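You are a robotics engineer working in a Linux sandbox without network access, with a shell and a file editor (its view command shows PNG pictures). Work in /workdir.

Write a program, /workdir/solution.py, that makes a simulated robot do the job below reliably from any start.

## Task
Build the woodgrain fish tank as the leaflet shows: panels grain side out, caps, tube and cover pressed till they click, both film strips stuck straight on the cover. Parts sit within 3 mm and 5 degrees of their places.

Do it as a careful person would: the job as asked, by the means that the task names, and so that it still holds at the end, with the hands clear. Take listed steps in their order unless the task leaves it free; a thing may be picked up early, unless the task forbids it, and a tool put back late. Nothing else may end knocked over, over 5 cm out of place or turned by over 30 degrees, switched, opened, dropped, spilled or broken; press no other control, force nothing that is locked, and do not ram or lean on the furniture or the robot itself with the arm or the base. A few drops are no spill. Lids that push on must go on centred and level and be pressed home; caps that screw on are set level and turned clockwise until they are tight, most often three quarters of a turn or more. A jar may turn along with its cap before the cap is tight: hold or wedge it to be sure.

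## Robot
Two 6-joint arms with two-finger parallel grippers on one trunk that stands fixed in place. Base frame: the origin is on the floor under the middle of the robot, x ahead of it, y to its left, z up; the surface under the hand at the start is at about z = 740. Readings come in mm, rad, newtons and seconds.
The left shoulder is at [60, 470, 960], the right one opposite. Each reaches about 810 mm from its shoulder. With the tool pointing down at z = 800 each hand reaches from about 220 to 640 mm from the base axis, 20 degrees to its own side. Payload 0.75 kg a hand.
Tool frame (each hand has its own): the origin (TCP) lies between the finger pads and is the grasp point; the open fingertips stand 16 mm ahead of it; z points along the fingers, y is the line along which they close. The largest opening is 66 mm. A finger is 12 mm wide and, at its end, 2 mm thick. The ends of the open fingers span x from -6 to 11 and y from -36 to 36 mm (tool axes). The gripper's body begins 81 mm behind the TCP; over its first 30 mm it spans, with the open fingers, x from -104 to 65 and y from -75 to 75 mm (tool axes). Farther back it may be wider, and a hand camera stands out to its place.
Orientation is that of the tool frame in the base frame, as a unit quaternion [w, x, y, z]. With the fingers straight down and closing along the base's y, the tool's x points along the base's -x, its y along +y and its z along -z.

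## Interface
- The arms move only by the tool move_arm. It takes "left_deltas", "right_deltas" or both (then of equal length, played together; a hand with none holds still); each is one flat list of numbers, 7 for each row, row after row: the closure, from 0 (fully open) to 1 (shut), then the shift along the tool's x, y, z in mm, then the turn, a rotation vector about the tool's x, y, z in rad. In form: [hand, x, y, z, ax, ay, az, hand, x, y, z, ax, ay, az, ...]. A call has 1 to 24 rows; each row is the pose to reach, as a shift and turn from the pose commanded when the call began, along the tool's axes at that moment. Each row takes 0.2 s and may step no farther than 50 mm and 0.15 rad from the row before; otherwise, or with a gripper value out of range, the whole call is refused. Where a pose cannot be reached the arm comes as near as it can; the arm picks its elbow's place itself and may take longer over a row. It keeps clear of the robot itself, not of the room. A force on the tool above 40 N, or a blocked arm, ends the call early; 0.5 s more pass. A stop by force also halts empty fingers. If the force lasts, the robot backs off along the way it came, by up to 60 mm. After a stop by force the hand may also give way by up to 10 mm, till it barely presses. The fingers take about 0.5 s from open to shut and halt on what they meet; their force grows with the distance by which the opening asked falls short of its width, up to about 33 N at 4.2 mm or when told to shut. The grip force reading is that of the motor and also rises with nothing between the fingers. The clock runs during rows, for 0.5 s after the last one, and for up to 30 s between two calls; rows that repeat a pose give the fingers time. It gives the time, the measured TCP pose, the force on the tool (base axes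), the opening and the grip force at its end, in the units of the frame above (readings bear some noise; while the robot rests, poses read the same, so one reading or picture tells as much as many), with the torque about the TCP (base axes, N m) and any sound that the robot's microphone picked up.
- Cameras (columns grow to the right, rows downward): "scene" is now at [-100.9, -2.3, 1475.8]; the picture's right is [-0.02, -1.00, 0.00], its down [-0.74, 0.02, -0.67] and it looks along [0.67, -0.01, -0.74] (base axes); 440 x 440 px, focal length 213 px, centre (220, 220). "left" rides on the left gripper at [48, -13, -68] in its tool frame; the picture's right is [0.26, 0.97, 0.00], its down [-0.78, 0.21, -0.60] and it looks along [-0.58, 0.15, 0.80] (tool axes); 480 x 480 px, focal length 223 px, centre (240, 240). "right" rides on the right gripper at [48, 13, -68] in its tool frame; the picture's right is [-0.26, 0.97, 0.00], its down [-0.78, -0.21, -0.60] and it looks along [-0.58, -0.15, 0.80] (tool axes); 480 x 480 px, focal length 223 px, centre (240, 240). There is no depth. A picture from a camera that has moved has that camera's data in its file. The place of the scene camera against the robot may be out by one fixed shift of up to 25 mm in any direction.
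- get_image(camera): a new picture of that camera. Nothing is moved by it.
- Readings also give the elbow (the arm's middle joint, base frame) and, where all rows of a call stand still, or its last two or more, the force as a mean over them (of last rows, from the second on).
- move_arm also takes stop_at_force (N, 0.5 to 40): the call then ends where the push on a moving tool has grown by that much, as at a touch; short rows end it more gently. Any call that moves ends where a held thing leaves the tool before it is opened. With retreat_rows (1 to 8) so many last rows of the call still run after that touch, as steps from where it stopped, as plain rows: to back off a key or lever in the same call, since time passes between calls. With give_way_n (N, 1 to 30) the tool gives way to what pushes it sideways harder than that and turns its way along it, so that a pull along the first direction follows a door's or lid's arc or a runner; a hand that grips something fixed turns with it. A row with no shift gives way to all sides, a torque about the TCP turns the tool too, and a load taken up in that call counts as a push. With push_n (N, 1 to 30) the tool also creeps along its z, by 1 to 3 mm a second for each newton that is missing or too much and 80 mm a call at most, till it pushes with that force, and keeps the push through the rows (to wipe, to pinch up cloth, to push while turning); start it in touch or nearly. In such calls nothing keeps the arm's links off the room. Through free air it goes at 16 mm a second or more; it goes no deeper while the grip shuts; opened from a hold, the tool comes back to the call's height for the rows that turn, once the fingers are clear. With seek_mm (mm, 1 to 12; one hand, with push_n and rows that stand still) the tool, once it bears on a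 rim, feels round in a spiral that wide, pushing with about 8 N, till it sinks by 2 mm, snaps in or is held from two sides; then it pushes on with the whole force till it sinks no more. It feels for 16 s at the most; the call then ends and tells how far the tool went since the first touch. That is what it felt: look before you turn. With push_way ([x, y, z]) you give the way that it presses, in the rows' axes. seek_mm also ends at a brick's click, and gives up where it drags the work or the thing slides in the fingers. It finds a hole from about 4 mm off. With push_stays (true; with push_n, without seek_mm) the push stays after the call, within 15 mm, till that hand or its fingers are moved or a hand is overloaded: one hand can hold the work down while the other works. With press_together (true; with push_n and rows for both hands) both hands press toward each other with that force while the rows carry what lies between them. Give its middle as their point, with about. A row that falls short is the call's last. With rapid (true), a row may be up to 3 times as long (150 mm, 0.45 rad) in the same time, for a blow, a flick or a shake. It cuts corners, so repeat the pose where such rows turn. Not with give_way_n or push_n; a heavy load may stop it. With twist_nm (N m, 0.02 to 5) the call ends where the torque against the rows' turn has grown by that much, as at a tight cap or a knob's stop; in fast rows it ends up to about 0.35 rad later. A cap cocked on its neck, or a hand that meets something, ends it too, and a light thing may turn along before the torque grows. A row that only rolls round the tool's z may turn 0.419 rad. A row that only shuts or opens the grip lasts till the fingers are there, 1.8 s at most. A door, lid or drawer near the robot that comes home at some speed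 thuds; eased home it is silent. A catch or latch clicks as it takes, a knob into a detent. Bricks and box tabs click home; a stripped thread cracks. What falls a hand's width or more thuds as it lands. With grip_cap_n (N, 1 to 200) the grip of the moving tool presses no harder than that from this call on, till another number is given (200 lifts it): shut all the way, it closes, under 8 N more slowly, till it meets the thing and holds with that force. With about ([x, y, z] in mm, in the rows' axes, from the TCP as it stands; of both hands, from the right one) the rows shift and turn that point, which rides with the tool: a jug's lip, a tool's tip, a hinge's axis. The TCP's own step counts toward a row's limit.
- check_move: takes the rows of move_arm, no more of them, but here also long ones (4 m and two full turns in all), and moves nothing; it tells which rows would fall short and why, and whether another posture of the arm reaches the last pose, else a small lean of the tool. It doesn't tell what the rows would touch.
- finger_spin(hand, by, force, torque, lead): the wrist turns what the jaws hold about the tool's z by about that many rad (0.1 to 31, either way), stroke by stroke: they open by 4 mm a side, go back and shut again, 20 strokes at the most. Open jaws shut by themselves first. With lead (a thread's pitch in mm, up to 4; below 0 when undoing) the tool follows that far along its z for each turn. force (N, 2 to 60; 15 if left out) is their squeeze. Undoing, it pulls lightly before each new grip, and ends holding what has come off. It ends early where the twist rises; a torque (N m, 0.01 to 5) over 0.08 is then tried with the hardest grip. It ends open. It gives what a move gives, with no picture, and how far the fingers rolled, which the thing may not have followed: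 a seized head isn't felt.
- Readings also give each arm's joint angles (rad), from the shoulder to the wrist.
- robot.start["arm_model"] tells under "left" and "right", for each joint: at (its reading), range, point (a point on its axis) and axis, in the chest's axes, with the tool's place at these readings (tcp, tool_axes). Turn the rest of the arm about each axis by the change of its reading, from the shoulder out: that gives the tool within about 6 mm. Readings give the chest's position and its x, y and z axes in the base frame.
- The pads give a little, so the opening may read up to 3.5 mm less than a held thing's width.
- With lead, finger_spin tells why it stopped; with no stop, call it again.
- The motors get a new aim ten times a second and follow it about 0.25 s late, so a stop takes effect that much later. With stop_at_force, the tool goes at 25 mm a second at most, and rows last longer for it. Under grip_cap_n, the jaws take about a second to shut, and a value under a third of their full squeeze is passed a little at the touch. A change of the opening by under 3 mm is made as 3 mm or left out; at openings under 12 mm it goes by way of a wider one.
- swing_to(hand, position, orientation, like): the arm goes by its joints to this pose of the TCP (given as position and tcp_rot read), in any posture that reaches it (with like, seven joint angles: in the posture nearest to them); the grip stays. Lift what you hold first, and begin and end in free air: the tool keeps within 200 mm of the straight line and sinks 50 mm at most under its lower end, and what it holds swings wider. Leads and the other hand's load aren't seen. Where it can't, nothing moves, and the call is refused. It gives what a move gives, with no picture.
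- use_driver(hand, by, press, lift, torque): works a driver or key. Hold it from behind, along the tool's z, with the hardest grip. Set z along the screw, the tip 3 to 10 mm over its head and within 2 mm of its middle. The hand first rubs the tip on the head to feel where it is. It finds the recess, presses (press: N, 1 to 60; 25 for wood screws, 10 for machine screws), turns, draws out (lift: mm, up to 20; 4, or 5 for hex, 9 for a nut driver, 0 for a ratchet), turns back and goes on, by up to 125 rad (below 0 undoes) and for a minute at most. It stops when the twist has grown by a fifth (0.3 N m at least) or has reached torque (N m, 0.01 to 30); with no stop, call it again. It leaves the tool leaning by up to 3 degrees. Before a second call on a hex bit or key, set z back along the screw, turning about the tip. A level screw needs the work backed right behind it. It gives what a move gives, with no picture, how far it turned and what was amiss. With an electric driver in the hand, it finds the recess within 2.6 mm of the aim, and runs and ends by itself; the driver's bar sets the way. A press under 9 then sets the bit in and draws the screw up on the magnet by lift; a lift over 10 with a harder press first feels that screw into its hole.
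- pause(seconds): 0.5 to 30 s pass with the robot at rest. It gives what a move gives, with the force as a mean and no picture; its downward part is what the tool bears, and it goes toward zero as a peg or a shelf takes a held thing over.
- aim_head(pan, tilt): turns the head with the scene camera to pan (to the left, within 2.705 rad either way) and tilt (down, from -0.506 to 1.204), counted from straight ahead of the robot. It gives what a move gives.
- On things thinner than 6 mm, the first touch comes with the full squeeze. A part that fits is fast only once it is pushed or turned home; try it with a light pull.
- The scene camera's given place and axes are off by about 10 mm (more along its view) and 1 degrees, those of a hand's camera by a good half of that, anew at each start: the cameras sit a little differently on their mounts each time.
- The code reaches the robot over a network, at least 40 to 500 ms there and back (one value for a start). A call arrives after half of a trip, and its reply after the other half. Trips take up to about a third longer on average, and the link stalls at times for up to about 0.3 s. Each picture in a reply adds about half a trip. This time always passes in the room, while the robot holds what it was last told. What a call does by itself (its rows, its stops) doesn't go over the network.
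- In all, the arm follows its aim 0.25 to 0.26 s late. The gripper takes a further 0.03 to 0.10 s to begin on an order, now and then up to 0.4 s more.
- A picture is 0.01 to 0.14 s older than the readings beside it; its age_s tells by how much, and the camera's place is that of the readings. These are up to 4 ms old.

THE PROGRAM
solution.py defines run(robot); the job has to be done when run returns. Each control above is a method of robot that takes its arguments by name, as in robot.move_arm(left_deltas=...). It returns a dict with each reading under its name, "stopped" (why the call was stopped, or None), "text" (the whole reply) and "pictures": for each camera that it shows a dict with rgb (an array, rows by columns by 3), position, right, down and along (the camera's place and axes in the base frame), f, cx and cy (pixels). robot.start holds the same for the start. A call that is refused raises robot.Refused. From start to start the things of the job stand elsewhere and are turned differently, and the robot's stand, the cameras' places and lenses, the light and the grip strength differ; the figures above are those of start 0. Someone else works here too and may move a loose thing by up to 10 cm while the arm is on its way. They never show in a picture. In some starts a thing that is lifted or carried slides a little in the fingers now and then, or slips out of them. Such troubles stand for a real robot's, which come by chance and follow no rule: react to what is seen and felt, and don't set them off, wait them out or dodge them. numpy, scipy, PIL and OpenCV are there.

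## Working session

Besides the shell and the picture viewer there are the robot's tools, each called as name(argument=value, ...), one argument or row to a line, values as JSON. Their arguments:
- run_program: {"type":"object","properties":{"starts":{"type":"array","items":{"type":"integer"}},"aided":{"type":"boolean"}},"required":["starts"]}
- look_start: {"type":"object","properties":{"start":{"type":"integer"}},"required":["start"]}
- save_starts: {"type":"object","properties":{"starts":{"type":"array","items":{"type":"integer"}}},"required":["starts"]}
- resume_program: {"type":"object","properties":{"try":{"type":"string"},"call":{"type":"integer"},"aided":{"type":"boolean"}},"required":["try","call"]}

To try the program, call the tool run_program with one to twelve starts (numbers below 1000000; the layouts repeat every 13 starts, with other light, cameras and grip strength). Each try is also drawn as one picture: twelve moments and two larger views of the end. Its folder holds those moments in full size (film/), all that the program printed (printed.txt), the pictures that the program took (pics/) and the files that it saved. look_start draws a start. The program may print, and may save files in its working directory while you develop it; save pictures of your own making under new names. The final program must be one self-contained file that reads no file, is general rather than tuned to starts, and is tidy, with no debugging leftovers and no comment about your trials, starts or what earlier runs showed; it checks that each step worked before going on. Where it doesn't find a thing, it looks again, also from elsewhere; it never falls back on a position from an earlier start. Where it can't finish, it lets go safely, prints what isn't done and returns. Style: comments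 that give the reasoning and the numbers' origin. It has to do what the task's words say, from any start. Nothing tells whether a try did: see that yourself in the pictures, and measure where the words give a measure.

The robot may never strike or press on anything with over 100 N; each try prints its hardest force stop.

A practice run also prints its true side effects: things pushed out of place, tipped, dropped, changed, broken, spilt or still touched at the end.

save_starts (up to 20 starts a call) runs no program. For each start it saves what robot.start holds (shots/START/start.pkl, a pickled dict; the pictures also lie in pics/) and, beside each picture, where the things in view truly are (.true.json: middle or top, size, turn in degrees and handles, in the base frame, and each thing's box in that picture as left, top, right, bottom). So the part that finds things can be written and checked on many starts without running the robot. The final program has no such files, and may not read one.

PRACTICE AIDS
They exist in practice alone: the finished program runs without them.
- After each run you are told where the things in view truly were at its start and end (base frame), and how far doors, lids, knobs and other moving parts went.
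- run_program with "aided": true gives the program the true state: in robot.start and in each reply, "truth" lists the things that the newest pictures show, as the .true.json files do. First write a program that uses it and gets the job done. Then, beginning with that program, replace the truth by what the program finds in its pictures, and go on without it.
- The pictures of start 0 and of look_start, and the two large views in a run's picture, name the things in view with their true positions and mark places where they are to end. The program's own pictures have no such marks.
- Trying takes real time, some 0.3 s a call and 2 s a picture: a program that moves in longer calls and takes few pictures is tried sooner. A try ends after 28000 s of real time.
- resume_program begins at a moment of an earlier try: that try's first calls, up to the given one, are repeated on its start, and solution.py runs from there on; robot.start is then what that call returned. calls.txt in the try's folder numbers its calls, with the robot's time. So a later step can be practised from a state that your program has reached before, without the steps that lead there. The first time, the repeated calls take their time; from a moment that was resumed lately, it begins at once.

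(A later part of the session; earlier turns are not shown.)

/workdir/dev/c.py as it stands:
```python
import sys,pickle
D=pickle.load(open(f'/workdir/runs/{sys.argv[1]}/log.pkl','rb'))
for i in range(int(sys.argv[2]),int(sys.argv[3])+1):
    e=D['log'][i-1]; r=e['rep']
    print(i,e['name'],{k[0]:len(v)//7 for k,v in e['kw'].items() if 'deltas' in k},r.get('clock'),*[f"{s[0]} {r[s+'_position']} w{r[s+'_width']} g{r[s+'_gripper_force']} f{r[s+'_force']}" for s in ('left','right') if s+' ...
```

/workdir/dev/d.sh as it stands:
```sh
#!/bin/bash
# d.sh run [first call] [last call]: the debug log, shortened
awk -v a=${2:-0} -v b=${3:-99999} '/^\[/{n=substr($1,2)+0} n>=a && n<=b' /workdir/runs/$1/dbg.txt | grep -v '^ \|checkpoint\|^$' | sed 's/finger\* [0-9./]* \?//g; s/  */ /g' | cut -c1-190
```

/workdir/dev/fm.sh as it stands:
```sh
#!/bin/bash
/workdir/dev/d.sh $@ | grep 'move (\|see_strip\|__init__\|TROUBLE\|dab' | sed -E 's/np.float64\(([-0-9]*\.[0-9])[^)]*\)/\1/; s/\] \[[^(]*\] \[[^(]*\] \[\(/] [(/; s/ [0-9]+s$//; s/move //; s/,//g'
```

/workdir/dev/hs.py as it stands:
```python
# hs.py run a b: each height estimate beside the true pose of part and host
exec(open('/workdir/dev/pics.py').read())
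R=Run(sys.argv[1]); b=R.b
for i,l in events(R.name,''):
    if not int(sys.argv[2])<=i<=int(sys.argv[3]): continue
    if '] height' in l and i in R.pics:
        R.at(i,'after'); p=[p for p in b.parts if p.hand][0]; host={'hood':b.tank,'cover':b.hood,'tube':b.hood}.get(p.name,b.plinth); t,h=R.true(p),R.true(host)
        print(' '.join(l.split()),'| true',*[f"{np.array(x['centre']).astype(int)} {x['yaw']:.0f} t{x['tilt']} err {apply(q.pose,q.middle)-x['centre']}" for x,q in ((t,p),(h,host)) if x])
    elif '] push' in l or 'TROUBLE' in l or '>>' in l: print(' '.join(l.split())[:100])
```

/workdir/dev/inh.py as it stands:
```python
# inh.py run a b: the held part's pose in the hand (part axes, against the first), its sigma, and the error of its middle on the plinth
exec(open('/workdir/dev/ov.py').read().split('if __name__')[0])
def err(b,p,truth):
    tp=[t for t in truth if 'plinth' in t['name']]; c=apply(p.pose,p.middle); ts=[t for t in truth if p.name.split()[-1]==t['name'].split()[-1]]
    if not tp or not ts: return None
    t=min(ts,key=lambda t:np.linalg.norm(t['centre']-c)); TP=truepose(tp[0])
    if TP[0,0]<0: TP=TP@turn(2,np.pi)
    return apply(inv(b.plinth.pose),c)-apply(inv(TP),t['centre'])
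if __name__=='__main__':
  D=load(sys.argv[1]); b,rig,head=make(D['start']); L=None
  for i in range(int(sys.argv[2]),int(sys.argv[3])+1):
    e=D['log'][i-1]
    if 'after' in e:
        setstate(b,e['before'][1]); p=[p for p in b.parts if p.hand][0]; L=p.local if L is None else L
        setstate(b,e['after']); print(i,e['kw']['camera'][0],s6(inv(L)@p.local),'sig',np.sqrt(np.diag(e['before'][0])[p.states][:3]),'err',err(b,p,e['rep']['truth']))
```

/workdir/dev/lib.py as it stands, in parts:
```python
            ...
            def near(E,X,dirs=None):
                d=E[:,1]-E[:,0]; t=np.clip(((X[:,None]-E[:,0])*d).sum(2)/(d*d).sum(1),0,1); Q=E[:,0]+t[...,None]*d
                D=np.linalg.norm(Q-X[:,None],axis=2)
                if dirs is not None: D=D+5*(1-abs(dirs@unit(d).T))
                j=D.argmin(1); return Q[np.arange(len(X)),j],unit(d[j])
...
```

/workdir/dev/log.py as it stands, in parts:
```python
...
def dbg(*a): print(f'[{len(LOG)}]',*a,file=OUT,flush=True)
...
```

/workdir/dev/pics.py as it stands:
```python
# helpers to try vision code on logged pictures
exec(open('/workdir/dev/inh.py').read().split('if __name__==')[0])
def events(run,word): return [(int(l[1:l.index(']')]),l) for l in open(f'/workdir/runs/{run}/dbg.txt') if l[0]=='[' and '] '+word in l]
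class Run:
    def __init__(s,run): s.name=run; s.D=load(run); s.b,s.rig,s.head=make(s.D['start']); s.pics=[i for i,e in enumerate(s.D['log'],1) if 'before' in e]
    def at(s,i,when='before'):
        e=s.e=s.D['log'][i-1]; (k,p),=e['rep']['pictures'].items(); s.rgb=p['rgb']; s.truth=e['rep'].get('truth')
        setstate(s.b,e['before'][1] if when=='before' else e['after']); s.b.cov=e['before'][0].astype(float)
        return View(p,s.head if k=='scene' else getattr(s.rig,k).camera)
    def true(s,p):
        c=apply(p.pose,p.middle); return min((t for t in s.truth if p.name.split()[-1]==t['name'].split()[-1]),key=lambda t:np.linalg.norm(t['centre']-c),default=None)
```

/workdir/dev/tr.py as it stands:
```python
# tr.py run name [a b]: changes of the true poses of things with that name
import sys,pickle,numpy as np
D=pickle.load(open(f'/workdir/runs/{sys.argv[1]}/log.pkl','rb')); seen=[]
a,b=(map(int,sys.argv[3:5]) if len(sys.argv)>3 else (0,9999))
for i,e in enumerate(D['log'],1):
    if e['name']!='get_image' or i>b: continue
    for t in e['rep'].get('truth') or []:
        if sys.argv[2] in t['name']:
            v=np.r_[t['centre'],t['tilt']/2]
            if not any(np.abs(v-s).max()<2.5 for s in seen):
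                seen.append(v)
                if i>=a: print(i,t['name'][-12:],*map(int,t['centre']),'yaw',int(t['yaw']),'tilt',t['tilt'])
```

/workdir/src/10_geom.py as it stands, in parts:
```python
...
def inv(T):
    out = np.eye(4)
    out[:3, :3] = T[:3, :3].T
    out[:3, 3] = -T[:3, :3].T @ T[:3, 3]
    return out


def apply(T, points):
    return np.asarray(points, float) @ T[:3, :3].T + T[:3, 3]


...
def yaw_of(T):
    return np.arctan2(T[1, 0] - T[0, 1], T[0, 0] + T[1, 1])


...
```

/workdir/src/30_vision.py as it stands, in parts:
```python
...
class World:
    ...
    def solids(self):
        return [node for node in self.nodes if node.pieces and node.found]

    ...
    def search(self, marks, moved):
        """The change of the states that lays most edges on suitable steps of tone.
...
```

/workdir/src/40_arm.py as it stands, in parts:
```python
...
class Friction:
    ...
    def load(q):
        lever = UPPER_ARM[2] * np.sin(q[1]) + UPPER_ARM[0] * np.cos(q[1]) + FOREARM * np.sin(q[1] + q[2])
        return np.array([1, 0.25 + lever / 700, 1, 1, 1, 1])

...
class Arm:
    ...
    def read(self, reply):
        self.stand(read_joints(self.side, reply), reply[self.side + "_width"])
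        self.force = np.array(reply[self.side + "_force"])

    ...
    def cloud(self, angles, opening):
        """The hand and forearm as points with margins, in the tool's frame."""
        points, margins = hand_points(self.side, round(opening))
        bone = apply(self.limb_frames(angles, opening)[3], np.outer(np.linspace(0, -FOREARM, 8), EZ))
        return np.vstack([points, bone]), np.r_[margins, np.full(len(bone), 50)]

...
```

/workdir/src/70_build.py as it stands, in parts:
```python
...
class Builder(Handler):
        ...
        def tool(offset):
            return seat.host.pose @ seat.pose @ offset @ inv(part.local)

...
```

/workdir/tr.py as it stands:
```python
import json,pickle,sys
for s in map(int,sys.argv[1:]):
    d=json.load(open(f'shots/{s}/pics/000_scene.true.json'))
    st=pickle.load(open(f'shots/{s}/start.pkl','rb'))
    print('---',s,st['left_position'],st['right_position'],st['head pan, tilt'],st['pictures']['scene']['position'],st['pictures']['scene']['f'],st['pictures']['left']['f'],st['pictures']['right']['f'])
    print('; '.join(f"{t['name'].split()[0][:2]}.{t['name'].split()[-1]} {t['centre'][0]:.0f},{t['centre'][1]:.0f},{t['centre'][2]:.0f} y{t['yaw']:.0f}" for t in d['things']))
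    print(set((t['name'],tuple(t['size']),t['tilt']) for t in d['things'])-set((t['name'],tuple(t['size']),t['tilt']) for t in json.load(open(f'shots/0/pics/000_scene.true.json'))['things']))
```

```bash
cd /workdir; dev/d.sh 029_start55 108 138 | sed 's/ [0-9]*s$//' | cut -c1-130;  python3 dev/hs.py 029_start55 100 138; python3 dev/tr.py 029_start55 plinth 1 140; python3 dev/ov.py 029_start55 2 480 127 128 130 133
```

```text
[108] push 0.15 tip [578.6 46. 789.1] force [ 5.1 -2.1 3.4] 
[110] >> None | the left wrist leant on something, up to 6 N
[111] look r 0.96/783
[111] SEATED [ 0.2 0.1 -0. 0. 0.1 0.1]
[111] ===== 3 advance long panel clock None
[111] plan_route long panel left 0.6 at [ 0. 31. 36.] dir [ 0. -0.1 -1. ] to [445. -0. 758.] 
[111] pick long panel left
[115] look l 0.90/664
[119] clasp True width 2.7 off [ 0.3 0. -0.2 0. 0.1 0. ]
[121] look l 0.84/437 long panel* 0.75/173
[121] plan_route long panel left 0.5 at [-0. 31. 36.] dir [ 0. -0.1 -1. ] to [445. -1. 759.] 
[121] insert left
[123] look l 0.79/524 plinth 0.25/64 long panel* 0.74/176
[125] look r 0.90/485 long panel* 0.91/92
[127] look l 0.88/484 long panel* 0.83/172
[128] look r 0.91/511 long panel* 0.98/121
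[130] look r 0.95/578 long panel* 0.99/172
[130] height 31.5 at [-6. -0.2 27. 2.7 -0.1 0.1] +-0.8 
[132] push 3 tip [437.8 26.3 785. ] force [ 1.6 -1.4 11.3] 
[133] look r 0.93/456 long panel* 0.99/105
[133] height 1.1 at [-7.2 -3.1 0.5 -0.4 0.5 0. ] +-0.9 
[134] push 0.15 tip [436.9 26. 785.2] force [-5.3 5.7 0.6] 
[137] look r 0.87/481 plinth 0.42/79
[137] SEATED [-2. -0. -0.5 0.1 -0.2 -0.3]
[137] ===== 4 advance short panel clock None
[137] plan_route short panel 
[137] plan_route short panel 
[137] plan_route short panel left 0.7 at [ 0. -34. 36.] dir [ 0. 0.5 -0.9] to [380. -80. 950.] + right 0.5 at [ 0. 20. 35.] dir [ 
[137] plan_route short panel left 0.6 at [ 0. -34. 36.] dir [ 0. 0.5 -0.9] to [380. -80. 950.] + right 0.5 at [ 0. 20. 35.] dir [ 
[137] pick short panel left
[104] height 36.2 at [ 0.1 0.8 32.7 -2. 0.7 0.1] +-1.0 | true [580  -5 809] 91 t2 err [0.3 6.6 1.6] [513  -5 777] -89 t0 err [0.  6.3 1.1]
[106] push 3 tip [579. 46.9 788.5] force [ 2.2 -0.3 8.4]
[107] height 1.1 at [ 0.7 1.3 1. 0. 0.1 -0. ] +-1.4 | true [579  -4 777] 91 t0 err [0.8 5.9 2. ] [513  -5 777] -89 t0 err [0.  6.4 1.1]
[108] push 0.15 tip [578.6 46. 789.1] force [ 5.1 -2.1 3.4]
[110] >> None | the left wrist leant on something, up to 6 N
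[130] height 31.5 at [-6. -0.2 27. 2.7 -0.1 0.1] +-0.8 | true [437  -7 803] -89 t3 err [1.1 4.9 1.8] [513  -4 777] -89 t0 err [-1.   5.3  2.2]
[132] push 3 tip [437.8 26.3 785. ] force [ 1.6 -1.4 11.3]
[133] height 1.1 at [-7.2 -3.1 0.5 -0.4 0.5 0. ] +-0.9 | true [438  -9 777] -89 t0 err [0.5 5.5 1.2] [513  -4 777] -89 t0 err [-0.1  5.2  1.9]
[134] push 0.15 tip [436.9 26. 785.2] force [-5.3 5.7 0.6]
3  tank plinth 546 25 777 yaw -81 tilt 0
40  tank plinth 511 -4 777 yaw -89 tilt 0
```

View /workdir/v/a.png

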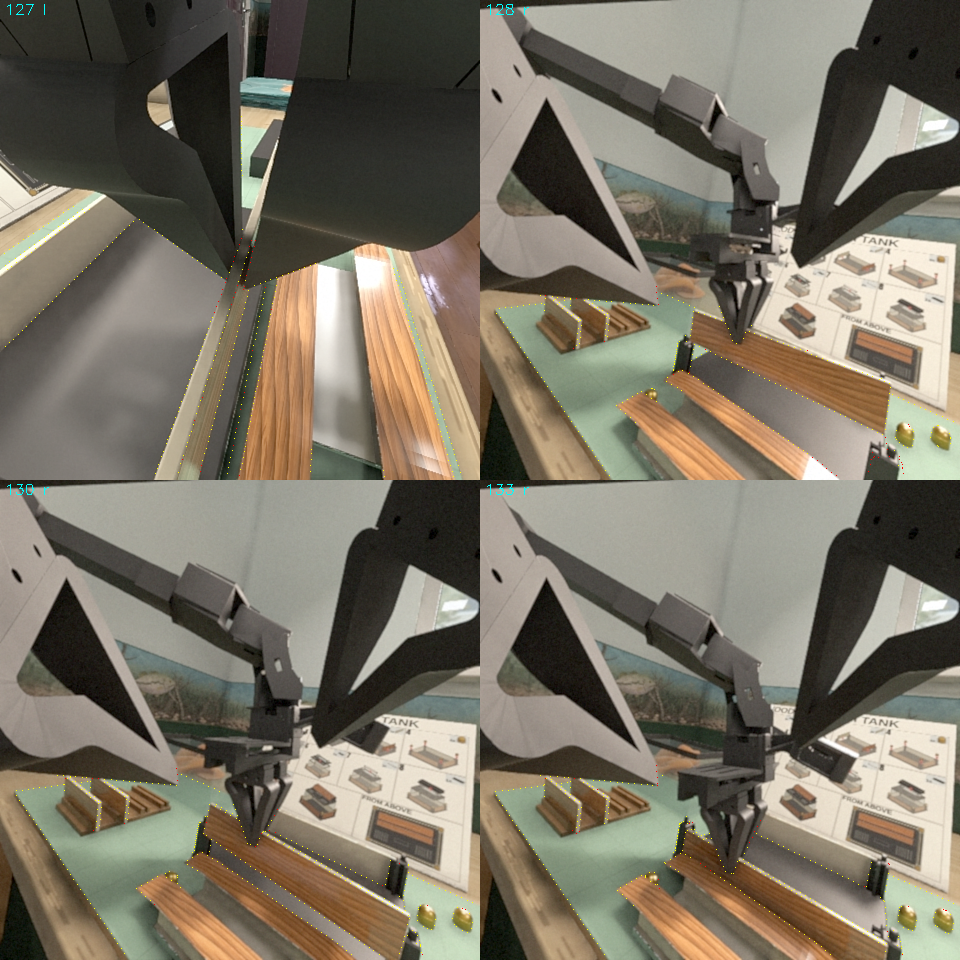

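```bash
cd /workdir; python3 dev/c.py 029_start55 126 132 | cut -c1-110; python3 - <<'E'
import pickle,numpy as np
np.set_printoptions(precision=3,suppress=True,linewidth=200)
D=pickle.load(open('/workdir/runs/029_start55/log.pkl','rb'))['log']
for i in (122,126,129,131):
    (s,(a,q)),=D[i-1]['aims'].items(); print(i,q,(a-q)*1000)
print(np.array(D[128]['kw']['left_deltas']).reshape(-1,7)[::2,1:])
print(D[109]['rep']['text'][-300:])
E
```

```text
126 move_arm {'l': 9} 261.7 l [443.4, 24.6, 842.9] w2.7 g32.6 f[3.1, -3.1, -0.3] r [304.6, -31.3, 933.9] w66.0
127 get_image {} None []
128 get_image {} None []
129 move_arm {'l': 24} 268.0 l [435.3, 22.5, 823.3] w2.7 g32.7 f[-0.6, -1.0, -0.2] r [305.0, -30.3, 935.2] w66
130 get_image {} None []
131 move_arm {'l': 10} 270.9 l [436.9, 21.9, 795.8] w2.7 g32.8 f[-3.1, -0.1, -0.1] r [305.1, -30.1, 935.6] w66
132 move_arm {'l': 3} 272.1 l [436.9, 22.0, 795.0] w2.7 g33.0 f[1.6, -1.4, 11.3] r [305.1, -30.0, 935.7] w66.0
122 [ 0.832  0.898  0.826  0.097  1.322 -0.713] [ -0.815 -31.195  -1.69    1.653  -5.04    0.6  ]
126 [ 0.813  0.864  0.946  0.15   1.19  -0.752] [  0.216 -34.502  -2.643   2.467  -2.114  -1.98 ]
129 [ 0.847  0.894  0.948  0.083  1.182 -0.702] [ -3.624 -26.217 -13.111  -2.848  -0.138   1.529]
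131 [ 0.832  0.919  1.     0.131  1.082 -0.747] [ -8.305 -32.457  -1.062  -3.82   -9.567  -4.857]
[[-3.963 -0.72  -8.774 -0.017 -0.011  0.003]
 [-4.449 -2.089 -6.642 -0.026 -0.011  0.003]
 [-4.948 -3.476 -4.461 -0.035 -0.011  0.003]
 [-5.157 -4.745 -2.315 -0.043 -0.011  0.004]
 [-1.108 -2.717 -0.848 -0.041 -0.013  0.001]
 [12.231 -5.759 27.482 -0.014  0.029 -0.003]
 [ 7.802 -6.809 26.489 -0.016  0.036 -0.001]
 [ 7.676 -6.863 28.224 -0.017  0.047 -0.001]
 [ 7.531 -6.91  29.899 -0.017  0.059 -0.001]
 [ 7.395 -6.957 31.536 -0.017  0.07  -0.   ]
 [ 7.298 -7.012 33.155 -0.017  0.081 -0.   ]
 [ 7.298 -7.012 33.155 -0.017  0.081 -0.   ]]
45, -0.269, 1.171, 2.388]
right_elbow: [209.9, -261.9, 1125.9]
left joints allow a turn about the tool's z of: [1.571, -4.363]
the left wrist leant on something, up to 6 N
chest position: [0.4, -0.1, 960.1]
chest axes: [[1.0, 0.0, 0.0], [0.0, 1.0, 0.0], [0.0, 0.0, 1.0]]
head pan, tilt: [0.047, 0.67]
```

```bash
cd /workdir; cat > dev/near.py <<'E'
# near.py run calls..: the model's least gaps between each arm and other things
exec(open('/workdir/dev/pics.py').read())
def gaps(R,i):
    R.at(i,'after'); out=[]
    for e in R.D['log'][:i][::-1]:
        if 'left_width' in e['rep']: break
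    for arm in R.rig.arms: arm.width=e['rep'][arm.side+'_width']
    for arm in R.rig.arms:
        P=arm.cloud(arm.tool.angles,arm.width)[0]; W=apply(arm.tool.pose,P); r=np.r_[np.zeros(len(P)-8),np.full(8,42)]
        for nd in R.b.solids():
            if nd.hand is not arm.tool:
                d=np.min([(apply(inv(nd.pose),W)@pc.normals.T+pc.offsets).max(1)-r for pc in nd.pieces],0)
                out.append((round(d.min()),arm.side[0],nd.name+'*'*bool(nd.hand),P[d.argmin()].round().astype(int).tolist()))
    return sorted(out)
if __name__=='__main__':
    R=Run(sys.argv[1])
    for i in map(int,sys.argv[2:]): print(i,*gaps(R,i)[:7])
E
python3 dev/near.py 029_start55 107 111 128 130 133; grep -h "leant\|>>" runs/029*/dbg.txt | grep -v "heard: snap" | cut -c1-140
```

```text
107 (1, 'l', 'tank', [30, -20, -142]) (5, 'l', 'plinth', [28, 6, -50]) (28, 'l', 'board', [10, 2, 14]) (37, 'l', 'table', [10, 2, 14]) (41, 'r', 'palm*', [-6, 33, 16]) (42, 'l', 'finger*', [-66, -42, -100]) (42, 'l', 'long panel', [29, -62, -100])
111 (15, 'l', 'tank', [65, -2, -88]) (19, 'l', 'long panel', [10, 8, 14]) (36, 'l', 'plinth', [24, 12, -39]) (38, 'r', 'palm*', [-6, 60, -41]) (45, 'l', 'palm*', [-104, -42, -152]) (46, 'l', 'finger*', [-104, -42, -100]) (57, 'r', 'finger*', [10, 33, 14])
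128 (45, 'l', 'film strip', [6, 2, 16]) (46, 'l', 'finger*', [-75, -42, -113]) (51, 'l', 'block', [6, 2, 16]) (51, 'r', 'palm*', [-6, -33, 16]) (52, 'l', 'finger*', [-20, -75, -100]) (60, 'l', 'plinth', [10, 2, 14]) (64, 'l', 'film strip', [1, -8, -2])
130 (30, 'l', 'film strip', [6, -2, 16]) (32, 'l', 'block', [6, -2, 16]) (37, 'l', 'finger*', [-30, -75, -118]) (46, 'r', 'palm*', [-6, -33, 16]) (48, 'l', 'plinth', [6, -2, 16]) (48, 'r', 'finger*', [-4, -33, 16]) (49, 'l', 'finger*', [-7, -75, -118])
133 (7, 'l', 'film strip', [10, -2, 11]) (9, 'l', 'block', [10, -2, 11]) (19, 'l', 'plinth', [6, 2, 16]) (26, 'l', 'board', [6, -2, 16]) (35, 'l', 'table', [6, -2, 16]) (43, 'l', 'film strip', [17, -22, -31]) (44, 'l', 'finger*', [-85, -42, -139])
[110]   >> None | the left wrist leant on something, up to 6 N
[405]   >> stopped in row 6 (left hand): the held thing left the tool; the commanded pose is now the measured one | heard: thud
[546]   >> stopped in row 17 (right hand): the held thing left the tool; the commanded pose is now the measured one | 
```

```bash
cd /workdir; cat > dev/rel.py <<'E'
# rel.py run a b: errors of the held part and of the plinth at each picture
exec(open('/workdir/dev/pics.py').read())
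R=Run(sys.argv[1]); b=R.b
for i in R.pics:
    if not int(sys.argv[2])<=i<=int(sys.argv[3]): continue
    out=[]
    for w in ('before','after'):
        v=R.at(i,w)
        for p in [p for p in b.parts if p.hand]+[b.plinth]:
            t=R.true(p)
            if t: out.append(f"{p.name[:4]} {apply(p.pose,p.middle)-t['centre']} {(np.degrees(yaw_of(p.pose))-t['yaw']+45)%90-45:.1f}")
        out.append('|')
    print(i,v.camera.name[0],*out)
E
python3 dev/rel.py 029_start55 107 133
```

```text
107 r long [1.2 6.5 1.7] 0.6 plin [0.  6.3 1.1] 0.5 | long [0.8 5.9 2. ] 0.5 plin [0.  6.4 1.1] 0.6 |
111 r plin [0.  6.4 1.1] 0.6 | plin [0.  6.3 1.1] 0.6 |
115 l plin [0.  6.3 1.1] 0.6 | plin [-0.2  6.1  1.4] 0.6 |
121 l long [-3.2  5.4  2.5] 0.7 plin [-0.2  6.1  1.4] 0.6 | long [-2.6  5.4  2.3] 0.7 plin [-0.2  6.1  1.4] 0.6 |
123 l long [0.6 6.  1.4] 0.4 plin [-0.2  6.1  1.4] 0.6 | long [-0.7  4.6  1.4] -0.0 plin [-0.2  5.9  1.4] 0.6 |
125 r long [0.1 3.9 1.9] -0.1 plin [-0.2  5.9  1.4] 0.6 | long [0.5 4.6 1.7] 0.4 plin [-0.2  6.   1.5] 0.6 |
127 l long [0.3 5.6 1.2] 0.7 plin [-0.2  6.   1.5] 0.6 | long [0.1 5.6 1. ] 0.6 plin [-3.5  5.5  2.9] 0.9 |
128 r long [0.1 5.6 1. ] 0.6 plin [-3.5  5.5  2.9] 0.9 | long [0.3 5.8 1.1] 0.6 plin [-3.3  4.4  2.6] 0.8 |
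130 r long [0.8 4.8 2.8] 0.6 plin [-3.3  3.4  2.6] 0.8 | long [1.1 4.9 1.8] 0.7 plin [-1.   5.3  2.2] 0.5 |
133 r long [0.9 5.5 0.6] 0.4 plin [-1.   5.3  2.2] 0.5 | long [0.5 5.5 1.2] 0.4 plin [-0.1  5.2  1.9] 0.4 |
```

```bash
cd /workdir; for s in 47 49 50 52 53 54; do echo $s $(grep "see_strip" runs/029_start$s/dbg.txt | sed -E 's/\[([0-9]+)\] see_strip (....)[0-9]* \[ *([^ ]+) +([^ ]+) +([^ ]+) .* ([^ ]+) *\].*/\2:\3,\5,\6/'); done; cat dev/fm.sh; dev/d.sh 029_start50 625 700 | grep -v look | cut -c1-170 | sed 's/np.float64//; s/\([0-9]\.[0-9]\)[0-9]\{6,\}/\1/' | tail -22
```

```text
47 0.41:-0.8,11.8,0.3 0.59:0.7,-0.,0.6 0.83:0.8,0.3,0.8 0.96:2.,13.2,-0.2 0.82:0.7,-0.2,1. [714] see_strip 1.0 [ 1.7 0.1 0. -0. 0. 0.9]
49 0.61:-2.8,13.1,0.3 0.65:-0.6,0.4,0.5 0.80:-0.3,0.1,0.6 0.75:-2.3,12.6,-0.7 0.87:-3.7,0.6,0.5 0.73:-2.7,10.9,-1.1 0.82:-0.4,0.4,-0.3 0.77:0.3,0.1,-0.
50 0.37:-2.8,10.8,1.3 0.58:-0.4,0.2,0.2 0.94:-0.1,0.,0.6 0.80:1.7,12.,-1. 0.79:1.1,0.1,-1. 0.81:1.3,8.6,-0.3 0.91:2.5,0.3,-0.8 0.92:1.,9.7,-0.1 0.80:5.8,0.3,-1.3 0.51:-9.3,10.9,0.4 0.85:-2.6,-0.2,0.9 [699] see_strip 1.0 [-1.9 0.9 0. -0. -0. 0.5]
52 0.87:-1.1,11.8,0.4 0.81:-0.8,0.6,0.6 0.98:-0.5,0.2,0.3 0.86:1.,12.6,-0.5 0.78:-0.6,0.4,-0.1 [613] see_strip 1.0 [ 1. 0.3 0.1 -0. -0. 0. ]
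53 0.78:-1.5,11.8,0.4 0.57:1.2,0.1,-0.5 0.75:0.4,0.2,-0.2 0.87:-2.,13.1,-0.1 0.90:-3.,0.3,0.4 0.90:-0.4,12.3,-0.2 0.85:-0.1,0.2,0.2 [679] see_strip 1.0 [ 1.4 -1.4 0.2 -0. 0. 0.2]
54 0.85:-1.1,11.7,-0.1 0.80:-0.5,-0.1,-0.2 0.90:-0.3,-0.,0.2 0.74:2.9,11.5,-0.5 0.81:0.6,-0.2,-0.2 0.94:1.2,0.1,0.1
#!/bin/bash
/workdir/dev/d.sh $@ | grep 'move (\|see_strip\|__init__\|TROUBLE\|dab' | sed -E 's/np.float64\(([-0-9]*\.[0-9])[^)]*\)/\1/; s/\] \[[^(]*\] \[[^(]*\] \[\(/] [(/; s/ [0-9]+s$//; s/move //; s/,//g'
[650] see_strip 0.9 [ 1. -0.7 9.7 1.2 3.8 -0.1] 3s
[651] move (0, (1.7), 7) [ 4. -2.5 11.2 3. -0.2 -0.2] [-1.2 -0.9 3.9] [ 1.1 -0.1 -0.1] [(502, 26, 912, 2), (472, 22, 911, 44)] 5s
[652] move (0, (1.9), 4.5) [ 5.7 -3.5 9.1 3.6 -0.7 -1. ] [-2.3 -0.6 7.3] [2. 2.5 2.2] [(503, 25, 911, 0), (474, 21, 909, 45)] 5s
[653] move (0, (2.0), 2.5) [ 8.4 -3.6 8.6 4.5 -1. -1.1] [-4.5 2.1 8.7] [ 0.2 -2.4 2.7] [(505, 26, 911, 0), (476, 22, 908, 45)] 6s
[654] move (0, (2.1), -1) [12.1 -4.7 8.2 5. -1.3 -1.4] [-7.8 7.6 12.6] [-1.1 -4. 7.1] [(507, 26, 911, 0), (478, 22, 909, 45)] 7s
[656] see_strip 0.8 [ 5.8 0. 0.3 -0. 0.1 -1.3] 4s
[657] move (0, -9, 24) [ 2.8 -0.4 22.2 1.1 -0.1 -0.5] [ 4.5 -0.3 2.1] [ 2.8 1.8 -0.5] [(504, 26, 912, 0), (468, 21, 915, 45)] 12s
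[658] move (0, -1, 30) [-0.6 -1. 30.7 1.1 -0.1 -0.7] [-0.2 -0.3 0.2] [-1. -0.8 -0.7] [(499, 24, 912, 0), (454, 20, 919, 45)] 4s
[659] move (0, (0.7), 14) [ 0.9 -1.8 15.4 2.8 -0.1 -0.4] [-2.5 2. 3.6] [ 0.1 -1.7 -0.3] [(500, 24, 912, 0), (464, 24, 906, 44)] 6s
[660] move (0, (2.0), 10) [-0.1 -1.6 11.4 2.1 0.1 -0.3] [-2.4 2.6 2.4] [ 0.6 0.8 -1.2] [(503, 23, 912, 1), (467, 23, 906, 44)] 4s
[662] see_strip 0.5 [-9.3 0.6 10.9 -1.3 4.2 0.4] 5s
[663] move (0, (1.6), 7) [-2. -1.1 8.6 1.8 0.4 -0.2] [-6.5 4.4 4. ] [1. 2. 0.1] [(505, 22, 912, 1), (469, 22, 905, 44)] 5s
[664] move (0, (2.0), 4.5) [-2.5 -0.8 6.2 1.6 0.5 -0.2] [-6.2 5.6 4.9] [-2.5 0.3 -0.3] [(506, 22, 912, 1), (471, 22, 905, 44)] 5s
[665] move (0, (1.8), 2.5) [-1.5 -1.2 4.9 1.6 0.4 -0.2] [-4.4 1.2 1.8] [-1.6 0.8 -1.2] [(509, 21, 912, 2), (473, 21, 905, 44)] 4s
[666] move (0, (1.8), -1) [ 0.9 -1.5 3. 1.4 0.5 0.1] [-5.4 2.3 4.4] [-4.2 -2.3 -0.1] [(512, 21, 912, 2), (477, 21, 905, 43)] 5s
[668] see_strip 0.8 [-2.6 0. -0.2 -0. -0.1 0.9] 4s
[669] ===== 17 press_film clock 1396.6
[671] dab film strip left
[685] dab film strip right
[699] see_strip 1.0 [-1.9 0.9 0. -0. -0. 0.5] 
[699] ===== 18 retire clock None
[699] ===== 19 retire clock None
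```

```bash
cd /workdir; grep __init__ runs/029_start{50,49,53}/dbg.txt | cut -c6-80; python3 dev/near.py 029_start50 656 668; dev/fm.sh 029_start50 618 645 | cut -c1-120; python3 dev/ov.py 029_start50 2 480 655 656
```

```text
029_start50/dbg.txt:[501] __init__ [(0, 180), (0, 0)] 
029_start50/dbg.txt:[563] __init__ [(0, 180), (0, 0)] 
029_start50/dbg.txt:[563] __init__ [(0, 180), (0, 0)] 
029_start50/dbg.txt:[563] __init__ [(0, 180), (0, 0)] 
029_start50/dbg.txt:[563] __init__ [(0, 180), (-10, 0)] 
029_start50/dbg.txt:[563] __init__ [(0, 180), (-10, 0)] 
029_start50/dbg.txt:[563] __init__ [(0, 180), (0, 0)] 
029_start50/dbg.txt:[600] __init__ [(0, 180), (0, 0)] 
029_start49/dbg.txt:[516] __init__ [(0, 180), (-10, 0)] 
029_start49/dbg.txt:[578] __init__ [(0, 180), (-10, 0)] 
029_start49/dbg.txt:[578] __init__ [(0, 180), (0, 0)] 
029_start49/dbg.txt:[578] __init__ [(0, 180), (0, 0)] 
029_start49/dbg.txt:[578] __init__ [(0, 180), (-10, 0)] 
029_start49/dbg.txt:[578] __init__ [(0, 180), (-10, 0)] 
029_start49/dbg.txt:[578] __init__ [(0, 180), (0, 0)] 
029_start49/dbg.txt:[615] __init__ [(0, 180), (-10, 0)] 
029_start53/dbg.txt:[539] __init__ [(0, 180), (0, 0)] 
029_start53/dbg.txt:[602] __init__ [(0, 180), (-10, 0)] 
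656 (8, 'l', 'film strip', [6, 0, 16]) (8, 'r', 'film strip', [-6, 0, 16]) (9, 'r', 'cover', [-6, 0, 16]) (10, 'l', 'cover', [6, 0, 16]) (13, 'l', 'film strip', [-6, 0, 16]) (14, 'l', 'hood', [2, 0, 16]) (15, 'r', 'film strip', [-6, 0, 16])
668 (7, 'l', 'cover', [6, 0, 16]) (7, 'l', 'film strip', [6, 0, 16]) (8, 'r', 'cover', [6, 0, 16]) (8, 'r', 'film strip', [-6, 0, 16]) (10, 'l', 'hood', [11, 3, 7]) (13, 'r', 'hood', [-6, 0, 16]) (17, 'l', 'film strip', [-6, 0, 16])
[619] (0 -6 55) [-0.7 -0.7 53.1 -0.3 0.5 -0.9] [(510 23 912 0) (511 22 961 1)]
[622] (0 -1 30) [ 0.5 1.2 31.3 0. -0.2 -0. ] [(510 23 912 0) (461 21 926 46)]
[623] (0 0.6 14) [-1. 0.4 15.1 0.6 -0. 0.2] [(510 23 912 0) (469 21 917 45)] 
[624] (0 2.0 10) [-1.5 1.3 11.4 0.1 0.1 -0. ] [(510 23 912 0) (472 22 914 45)] 
[626] see_strip 0.8024691358024691 [ 1.7 1.1 12. -0.1 3.4 -1. ]
[627] (0 0.6 7) [-0. 2.1 8.4 -0.7 -0.2 0.2] [(510 23 912 0) (474 22 910 45)]
[628] (0 0.8 4.5) [-0.8 0.4 6.1 0.2 -0.1 0.3] [(510 23 912 0) (475 19 908 45)] 
[629] (0 0.8 2.5) [ 0.4 -0.2 3.9 0.2 -0.1 0.4] [(512 23 912 0) (478 20 907 45)]
[630] (0 0.7 -1) [ 1.4 -0.4 2. 0.5 -0.1 0.2] [(512 24 911 0) (479 20 906 45)]
[632] see_strip 0.7956989247311828 [ 1.1 0. 0.1 0.1 0. -1. ]
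[633] (0 -9 24) [-0.5 0.3 20.8 1. -0.1 0.2] [(510 25 912 0) (470 20 914 45)]
[634] (0 -1 30) [-1.4 1.5 28.8 -0.4 0.1 0.2] [(507 25 912 0) (458 21 924 45)]
[635] (0 0.9 14) [-1.8 -0.1 15.8 0.1 0.3 0.4] [(507 25 912 0) (468 20 914 44)]
[636] (0 1.1 10) [-1.2 0.3 11.2 0.7 0.1 0.4] [(507 25 912 0) (472 21 911 45)] 
[638] see_strip 0.8148148148148148 [ 1.3 0.3 8.6 1.1 4. -0.3] 
[639] (0 1.4 7) [-1.6 -0.7 8.1 0.6 0.2 0.2] [(507 25 912 0) (472 20 908 44)] 
[640] (0 1.5 4.5) [-1. -0.9 5.4 1.2 0.2 0.3] [(508 25 912 0) (475 21 907 44)]
[641] (0 1.3 2.5) [-0.3 -1.4 4.5 1.2 -0.1 0.3] [(508 25 912 0) (475 21 906 45)]
[642] (0 1.4 -1) [ 2.2 -1.6 2.8 1.9 -0.1 0.3] [(511 25 912 1) (478 21 906 44)]
[644] see_strip 0.9113924050632911 [ 2.5 -0. 0.3 0. 0.1 -0.8]
[645] (0 -9 24) [-0.2 -0.3 21. 0.6 0.2 0. ] [(507 26 912 1) (467 21 913 44)]
```

View /workdir/v/a.png

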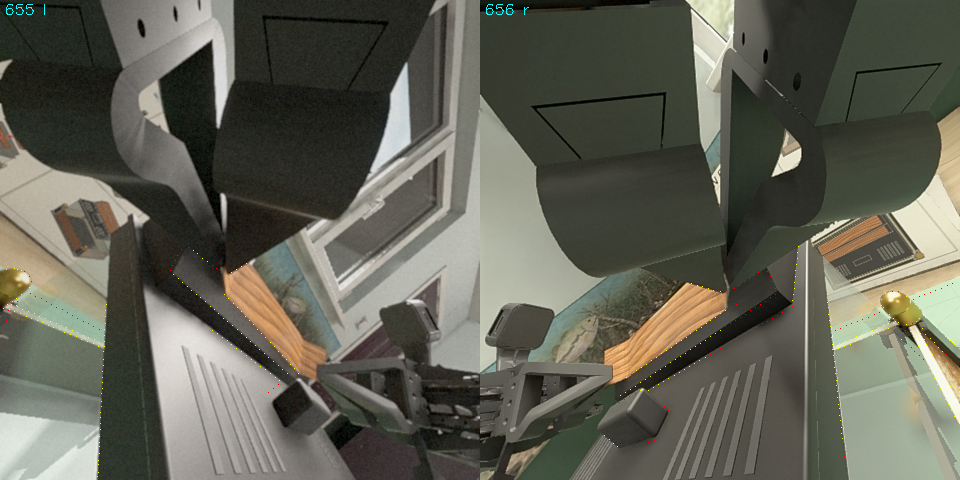

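```bash
cd /workdir; python3 dev/tr.py 029_start50 "cover" 610 700; python3 dev/tr.py 029_start50 "clear tank" 610 700; python3 - <<'E'
import pickle
D=pickle.load(open('/workdir/runs/029_start50/log.pkl','rb'))['log']
for i in (622,624,627,628,629,630,633,634,639,641,642,645,646,651,652,654,658,664,666,669,672,698):
    t=D[i-1]['rep'].get('truth') or []
    print(i,*[f"{x['name'].split()[-1]} {[int(v) for v in x['centre']]} y{x['yaw']:.0f} t{x['tilt']}" for x in t if x['name'].split()[-1] in('cover','tank','plinth')])
E
```

```text
637 light cover 496 24 896 yaw -86 tilt 0
649 light cover 489 24 897 yaw -85 tilt 3
661 light cover 492 22 897 yaw -87 tilt 1
667 light cover 501 20 897 yaw -87 tilt 2
637 l clear tank 465 22 817 yaw -86 tilt 0
661 l clear tank 460 21 818 yaw -86 tilt 1
622 plinth [471, 21, 777] y-87 t0 tank [470, 21, 817] y-87 t0 cover [499, 22, 896] y-87 t0
624 plinth [471, 21, 777] y-87 t0 tank [470, 21, 817] y-87 t0 cover [499, 22, 896] y-87 t0
627 plinth [471, 21, 777] y-87 t0 tank [470, 21, 817] y-87 t0 cover [499, 22, 896] y-87 t0
628 plinth [471, 21, 777] y-87 t0 tank [470, 21, 817] y-87 t0 cover [499, 22, 896] y-87 t0
629 plinth [471, 21, 777] y-87 t0 tank [470, 21, 817] y-87 t0 cover [501, 22, 896] y-87 t0
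630 plinth [471, 21, 777] y-87 t0 tank [470, 21, 817] y-87 t0 cover [501, 23, 896] y-87 t0
633 plinth [471, 21, 777] y-87 t0 tank [470, 21, 817] y-87 t0 cover [499, 24, 897] y-87 t0
634 plinth [466, 21, 777] y-86 t0 tank [465, 22, 817] y-86 t0 cover [496, 24, 896] y-86 t0
639 plinth [466, 21, 777] y-86 t0 tank [465, 22, 817] y-86 t0 cover [496, 24, 896] y-86 t0
641 plinth [466, 21, 777] y-86 t0 tank [466, 22, 817] y-86 t0 cover [497, 24, 896] y-86 t0
642 plinth [466, 21, 777] y-86 t0 tank [467, 22, 818] y-86 t1 cover [500, 24, 896] y-86 t1
645 plinth [466, 21, 777] y-86 t0 tank [467, 22, 817] y-86 t0 cover [496, 25, 896] y-86 t1
646 plinth [464, 22, 777] y-86 t0 tank [463, 23, 817] y-86 t0 cover [488, 25, 897] y-85 t3
651 plinth [464, 22, 777] y-86 t0 tank [463, 23, 817] y-86 t0 cover [490, 25, 897] y-85 t2
652 plinth [464, 22, 777] y-86 t0 tank [463, 23, 817] y-86 t0 cover [492, 24, 896] y-86 t0
654 plinth [464, 22, 777] y-86 t0 tank [464, 22, 817] y-86 t0 cover [496, 24, 896] y-86 t0
658 plinth [458, 20, 777] y-86 t0 tank [458, 21, 817] y-86 t0 cover [488, 23, 896] y-87 t0
664 plinth [461, 20, 777] y-87 t0 tank [462, 20, 818] y-87 t1 cover [495, 21, 897] y-87 t1
666 plinth [466, 20, 777] y-87 t0 tank [468, 19, 819] y-87 t2 cover [501, 20, 897] y-87 t2
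669 plinth [466, 20, 777] y-87 t0 tank [468, 19, 819] y-87 t2 cover [501, 20, 897] y-87 t2
672 plinth [466, 20, 777] y-86 t0 tank [467, 19, 818] y-86 t1 cover [499, 21, 897] y-86 t1
698 plinth [467, 20, 777] y-86 t0 tank [468, 19, 817] y-86 t0 cover [499, 21, 896] y-87 t0
```

```bash
cd /workdir; cat > dev/ls.py <<'E'
# every lay: hands and strip in the air, hands and strip when laid (x, yaw)
import sys,glob,re,numpy as np
def v(l): return np.array(re.search(r'\] .*?\[([^\]]*)\]',l)[1].split(),float)
for f in sum((sorted(glob.glob(f'/workdir/runs/{a}*/dbg.txt')) for a in sys.argv[1:]),[]):
    M=[]; S=[]; n=0; off=None
    for l in open(f):
        if '] move (0, 0, 1)' in l: off=v(l); n+=1; k=0
        if '] move (0, np' in l: M.append(v(l))
        if '] see_strip' in l and M:
            S.append(v(l))
            if len(M)==6:
                k+=1
                if k==1: print(f[14:25],'top  ' if n==1 else 'slope',f'off {off[0]:4.1f} hands',*[f'{m[0]:4.1f}' for m in M],f'z {M[-1][2]:.1f} | air {S[0][0]:4.1f} z {S[0][2]-M[1][2]:4.1f} laid {S[1][0]:4.1f} | yaw off {off[5]:4.1f} hands {M[1][5]:4.1f} {M[-1][5]:4.1f} air {S[0][5]:4.1f} laid {S[1][5]:4.1f}')
                M=[]; S=[]
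E
python3 dev/ls.py 026 027 029 | sort -k2,2
```

```text
026_start40 slope off  0.4 hands -0.7 -1.3 -1.2 -1.7 -1.4  0.4 z 0.2 | air -1.3 z  1.7 laid -1.0 | yaw off  0.2 hands  0.0  0.4 air -0.0 laid -0.4
026_start41 slope off -0.1 hands -1.0 -0.9  0.3 -1.3  0.6  1.5 z 1.6 | air -0.7 z  1.4 laid -0.3 | yaw off -0.4 hands -0.3 -0.3 air -0.3 laid -0.2
026_start42 slope off -0.8 hands  0.7 -1.6 -1.9 -0.8 -1.9 -0.2 z 0.0 | air -3.1 z  0.9 laid -2.0 | yaw off  0.8 hands  0.6  0.7 air  0.0 laid -0.2
026_start43 slope off -0.1 hands  0.3  1.3 -0.7  1.0 -1.0  0.2 z 1.0 | air  1.8 z  1.2 laid -1.5 | yaw off  0.3 hands  0.7  0.1 air -0.1 laid -1.0
027_start2/ slope off -0.4 hands -1.0  0.5 -1.2 -0.1 -1.4 -0.4 z 0.7 | air  0.1 z  2.2 laid -2.4 | yaw off  0.0 hands -0.0 -0.0 air -0.1 laid -0.2
027_start48 slope off -0.3 hands -1.3 -1.6 -0.9 -2.4 -0.8  0.2 z 0.8 | air -0.6 z  1.2 laid -1.9 | yaw off  0.1 hands -0.1 -0.0 air -0.8 laid  0.1
027_start7/ slope off  0.4 hands -2.4 -0.2  0.3  0.3  0.3  0.9 z 2.2 | air  1.7 z  1.1 laid -0.7 | yaw off  0.2 hands  0.2 -0.2 air -0.1 laid  0.4
029_start47 slope off -2.3 hands -0.9  0.9 -1.4 -0.5 -0.9  0.6 z 1.4 | air  2.0 z  2.2 laid  0.7 | yaw off  0.4 hands  0.2  0.1 air -0.2 laid  1.0
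029_start49 slope off -1.1 hands  0.1 -1.3 -0.5  0.1 -0.3  0.3 z 1.3 | air -2.3 z  1.5 laid -3.7 | yaw off  0.7 hands  0.5  0.8 air -0.7 laid  0.5
029_start50 slope off -0.4 hands -1.0 -1.5 -0.0 -0.8  0.4  1.4 z 2.0 | air  1.7 z  0.6 laid  1.1 | yaw off -0.8 hands -0.0  0.2 air -1.0 laid -1.0
029_start52 slope off  0.2 hands  0.2  0.5 -0.2 -0.3 -0.1  1.3 z 1.6 | air  1.0 z  1.5 laid -0.6 | yaw off  0.8 hands  0.7  0.6 air -0.5 laid -0.1
029_start53 slope off -0.3 hands -0.7 -1.3 -0.8 -0.5 -1.4 -0.2 z 1.5 | air -2.0 z  0.8 laid -3.0 | yaw off -0.8 hands -0.9 -0.5 air -0.1 laid  0.4
029_start54 slope off  0.2 hands -0.8 -0.3  0.3  0.1 -0.5  0.6 z 0.9 | air  2.9 z  0.4 laid  0.6 | yaw off -0.5 hands -0.2 -0.1 air -0.5 laid -0.2
026_start40 top   off -0.3 hands -1.1 -1.5 -1.6 -1.7 -1.4 -1.3 z 0.4 | air -1.3 z  0.9 laid  0.3 | yaw off -0.2 hands -0.1 -0.6 air -0.6 laid  0.5
026_start41 top   off -0.0 hands -2.1 -1.9 -1.6 -1.8 -1.5 -1.2 z 1.0 | air -1.0 z  1.5 laid -0.0 | yaw off -0.2 hands -0.6 -0.4 air  0.0 laid  0.3
026_start42 top   off -0.6 hands -0.9 -0.6 -0.5 -1.0 -1.2 -0.4 z 0.4 | air -1.5 z  2.3 laid -0.4 | yaw off -1.3 hands -0.9 -0.9 air -1.1 laid -0.1
026_start43 top   off -0.9 hands -1.5 -1.2 -1.5 -1.3 -1.8 -0.2 z 1.4 | air  0.2 z  2.3 laid  0.4 | yaw off  0.5 hands  0.2 -0.2 air -0.1 laid -0.2
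027_start2/ top   off  0.5 hands -1.9 -2.3 -0.9 -2.2 -1.7 -1.1 z 0.5 | air -1.5 z  2.0 laid -0.8 | yaw off  0.5 hands  0.5  0.4 air  0.2 laid -0.2
027_start48 top   off  0.7 hands -1.4 -1.7 -1.5 -2.3 -1.6 -1.8 z 0.6 | air -1.3 z  1.6 laid -0.1 | yaw off  0.3 hands  0.3  0.2 air  0.0 laid  0.4
027_start7/ top   off  0.1 hands -1.4 -1.8 -1.8 -1.9 -1.7 -1.0 z 1.4 | air -0.9 z  1.6 laid  0.7 | yaw off  0.8 hands  0.7  0.2 air  0.6 laid  0.2
029_start47 top   off -1.0 hands -2.6 -1.8 -1.5 -2.5 -1.6 -0.6 z 1.4 | air -0.8 z  2.0 laid  0.7 | yaw off  0.5 hands  0.3 -0.4 air  0.3 laid  0.6
029_start49 top   off -0.4 hands -1.3 -2.1 -1.6 -1.8 -1.1 -1.2 z 1.6 | air -2.8 z  2.6 laid -0.6 | yaw off  0.7 hands  0.5  0.3 air  0.3 laid  0.5
029_start50 top   off  0.5 hands -0.6 -2.1 -1.2 -1.5 -0.8 -0.3 z 1.2 | air -2.8 z  1.1 laid -0.4 | yaw off -0.1 hands -0.1 -0.0 air  1.3 laid  0.2
029_start52 top   off  0.2 hands -1.7 -1.8 -1.1 -1.3 -1.9 -1.9 z 1.1 | air -1.1 z  2.7 laid -0.8 | yaw off  0.8 hands  0.6  0.6 air  0.4 laid  0.6
029_start53 top   off  0.6 hands -1.1 -1.6 -1.4 -1.9 -2.2 -0.8 z 2.2 | air -1.5 z  1.7 laid  1.2 | yaw off  0.1 hands  0.1 -0.2 air  0.4 laid -0.5
029_start54 top   off -1.5 hands -1.4 -2.6 -1.9 -2.3 -1.6 -1.6 z 1.4 | air -1.1 z  2.0 laid -0.5 | yaw off  0.1 hands  0.2  0.3 air -0.1 laid -0.2
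```

```bash
cd /workdir; dev/d.sh 029_start55 400 412 | cut -c1-140; python3 dev/c.py 029_start55 402 406 "clear tank" | cut -c1-220; dev/d.sh 029_start55 541 548 | cut -c1-140;  python3 dev/c.py 029_start55 543 547 "cover" | cut -c1-220; dev/d.sh 027_start7 397 402 | cut -c1-140; python3 dev/c.py 027_start7 398 402 "cover" | cut -c1-220; sed -n '/if __name__/,$p' dev/inh.py
```

```text
[402] clasp True width 2.6 off [0.1 0. 0.6 0. 0.1 0. ] 
[404] look l 0.87/365 tank* 0.97/89 long panel 0.25/8 film strip 0.64/22
[404] plan_route tank left 0.1 at [-58. 5. 109.] dir [ 0. -0.5 -0.9] to [511. -1. 760.] 
[404] insert left
[405] >> stopped in row 6 (left hand): the held thing left the tool; the commanded pose is now the measured one | heard: thud
[405] TROUBLE stopped on the way
[406] search
[408] look s 0.99/212
[410] look l 0.94/407
[412] look l 0.90/474 cap 0.45/11
402 move_arm {'l': 4} 776.4 l [530.3, 278.2, 861.4] w2.6 g33.0 f[2.9, -0.1, 0.3] r [323.4, -446.9, 1053.3] w8.2 g0.2 f[1.2, 1.0, -0.2] [([587.0, 270.0, 809.0], -90.0, 0)]
403 move_arm {'l': 9} 778.8 l [526.4, 279.0, 923.2] w2.6 g32.9 f[2.0, -0.1, -4.2] r [323.4, -446.9, 1053.4] w8.2 g0.1 f[-0.4, -0.1, 0.4] [([581.0, 272.0, 868.0], -90.0, 3)]
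404 get_image {} None [([581.0, 272.0, 868.0], -90.0, 3)]
405 move_arm {'l': 15} 781.5 l [516.4, 159.9, 962.9] w0.0 g23.0 f[0.4, -0.7, 0.1] r [323.4, -447.0, 1053.4] w8.2 g0.0 f[0.7, -1.2, -0.5] [([556.0, 211.0, 809.0], -93.0, 0)]
406 move_arm {'l': 4} 783.0 l [516.3, 159.6, 963.1] w21.1 g0.1 f[-0.6, 0.7, -1.2] r [323.4, -446.8, 1053.6] w8.2 g0.0 f[-0.8, 0.7, 0.3] [([556.0, 211.0, 809.0], -93.0, 0)]
[543] clasp True width 55.1 off [0.1 0. 0.5 0. 0.3 0. ] 
[545] look r 0.98/433 cover* 0.99/230
[545] plan_route cover right 0.7 at [ 0. -22. 17.] dir [-0. 0.7 -0.7] to [537. 4. 884.] 
[545] insert right
[546] >> stopped in row 17 (right hand): the held thing left the tool; the commanded pose is now the measured one | 
[546] TROUBLE stopped on the way
[547] search
543 move_arm {'r': 4} 1024.0 l [330.7, 436.0, 1054.3] w65.5 g0.0 f[1.0, -0.4, 1.0] r [466.0, -319.1, 768.7] w55.1 g32.8 f[0.8, 0.0, -0.1] [([468.0, -300.0, 764.0], -90.0, 0)]
544 move_arm {'r': 7} 1025.9 l [330.7, 435.9, 1054.1] w65.5 g0.1 f[1.1, -0.4, 0.4] r [465.0, -320.0, 810.2] w55.1 g33.4 f[-0.2, -0.2, -1.4] [([467.0, -301.0, 806.0], -90.0, 0)]
545 get_image {} None [([467.0, -301.0, 806.0], -90.0, 0)]
546 move_arm {'r': 22} 1030.5 l [330.6, 436.0, 1054.2] w65.5 g0.1 f[-0.5, 0.4, 0.1] r [538.7, -39.8, 995.9] w0.0 g22.8 f[0.8, 0.2, -0.3] [([500.0, -64.0, 901.0], -106.0, 157)]
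547 move_arm {'r': 4} 1032.3 l [330.6, 436.0, 1054.2] w65.5 g0.1 f[1.3, -0.7, 0.1] r [538.7, -39.8, 996.0] w66.0 g0.0 f[-1.4, 0.0, -0.5] [([500.0, -64.0, 901.0], -106.0, 157)]
[397] look r 1.00/573
[400] clasp True width 54.9 off [0.1 0. 0.2 0. 0. 0. ] 
[401] >> stopped in row 7 (right hand): the held thing left the tool; the commanded pose is now the measured one | 
[401] TROUBLE stopped on the way
[402] search
398 move_arm {'r': 7} 759.1 l [328.0, 446.3, 1056.4] w66.1 g0.0 f[1.3, 0.2, 0.0] r [428.7, -256.3, 776.4] w66.1 g0.0 f[-1.2, 0.6, -0.1] [([417.0, -250.0, 764.0], -90.0, 0)]
399 move_arm {'r': 4} 760.6 l [327.6, 446.3, 1056.6] w66.1 g0.1 f[1.2, 0.4, -1.1] r [427.6, -257.7, 775.4] w66.1 g0.0 f[0.5, 0.3, -1.2] [([417.0, -250.0, 764.0], -90.0, 0)]
400 move_arm {'r': 4} 762.2 l [327.6, 446.3, 1056.6] w66.1 g0.0 f[0.7, 0.1, -0.3] r [427.7, -257.6, 775.5] w54.9 g32.9 f[-0.7, 0.3, 0.0] [([418.0, -250.0, 764.0], -90.0, 0)]
401 move_arm {'r': 7} 764.3 l [327.5, 446.3, 1056.6] w66.1 g0.0 f[-0.1, 0.8, 0.2] r [424.2, -257.9, 819.3] w0.0 g25.7 f[0.8, -1.0, -0.9] [([412.0, -250.0, 764.0], -89.0, 0)]
402 move_arm {'r': 4} 766.2 l [327.6, 446.3, 1056.6] w66.1 g0.1 f[0.6, 0.2, 0.1] r [424.5, -257.8, 819.4] w65.8 g0.0 f[0.4, -0.9, 0.4] [([412.0, -250.0, 764.0], -89.0, 0)]
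exec(open('/workdir/dev/ov.py').read().split('if __name__')[0])
def err(b,p,truth):
    tp=[t for t in truth if 'plinth' in t['name']]; c=apply(p.pose,p.middle); ts=[t for t in truth if p.name.split()[-1]==t['name'].split()[-1]]
    if not tp or not ts: return None
    t=min(ts,key=lambda t:np.linalg.norm(t['centre']-c)); TP=truepose(tp[0])
    if TP[0,0]<0: TP=TP@turn(2,np.pi)
    return apply(inv(b.plinth.pose),c)-apply(inv(TP),t['centre'])
if __name__=='__main__':
  D=load(sys.argv[1]); b,rig,head=make(D['start']); L=None
  for i in range(int(sys.argv[2]),int(sys.argv[3])+1):
    e=D['log'][i-1]
    if 'after' in e:
        setstate(b,e['before'][1]); p=[p for p in b.parts if p.hand][0]; L=p.local if L is None else L
        setstate(b,e['after']); print(i,e['kw']['camera'][0],s6(inv(L)@p.local),'sig',np.sqrt(np.diag(e['before'][0])[p.states][:3]),'err',err(b,p,e['rep']['truth']))
```

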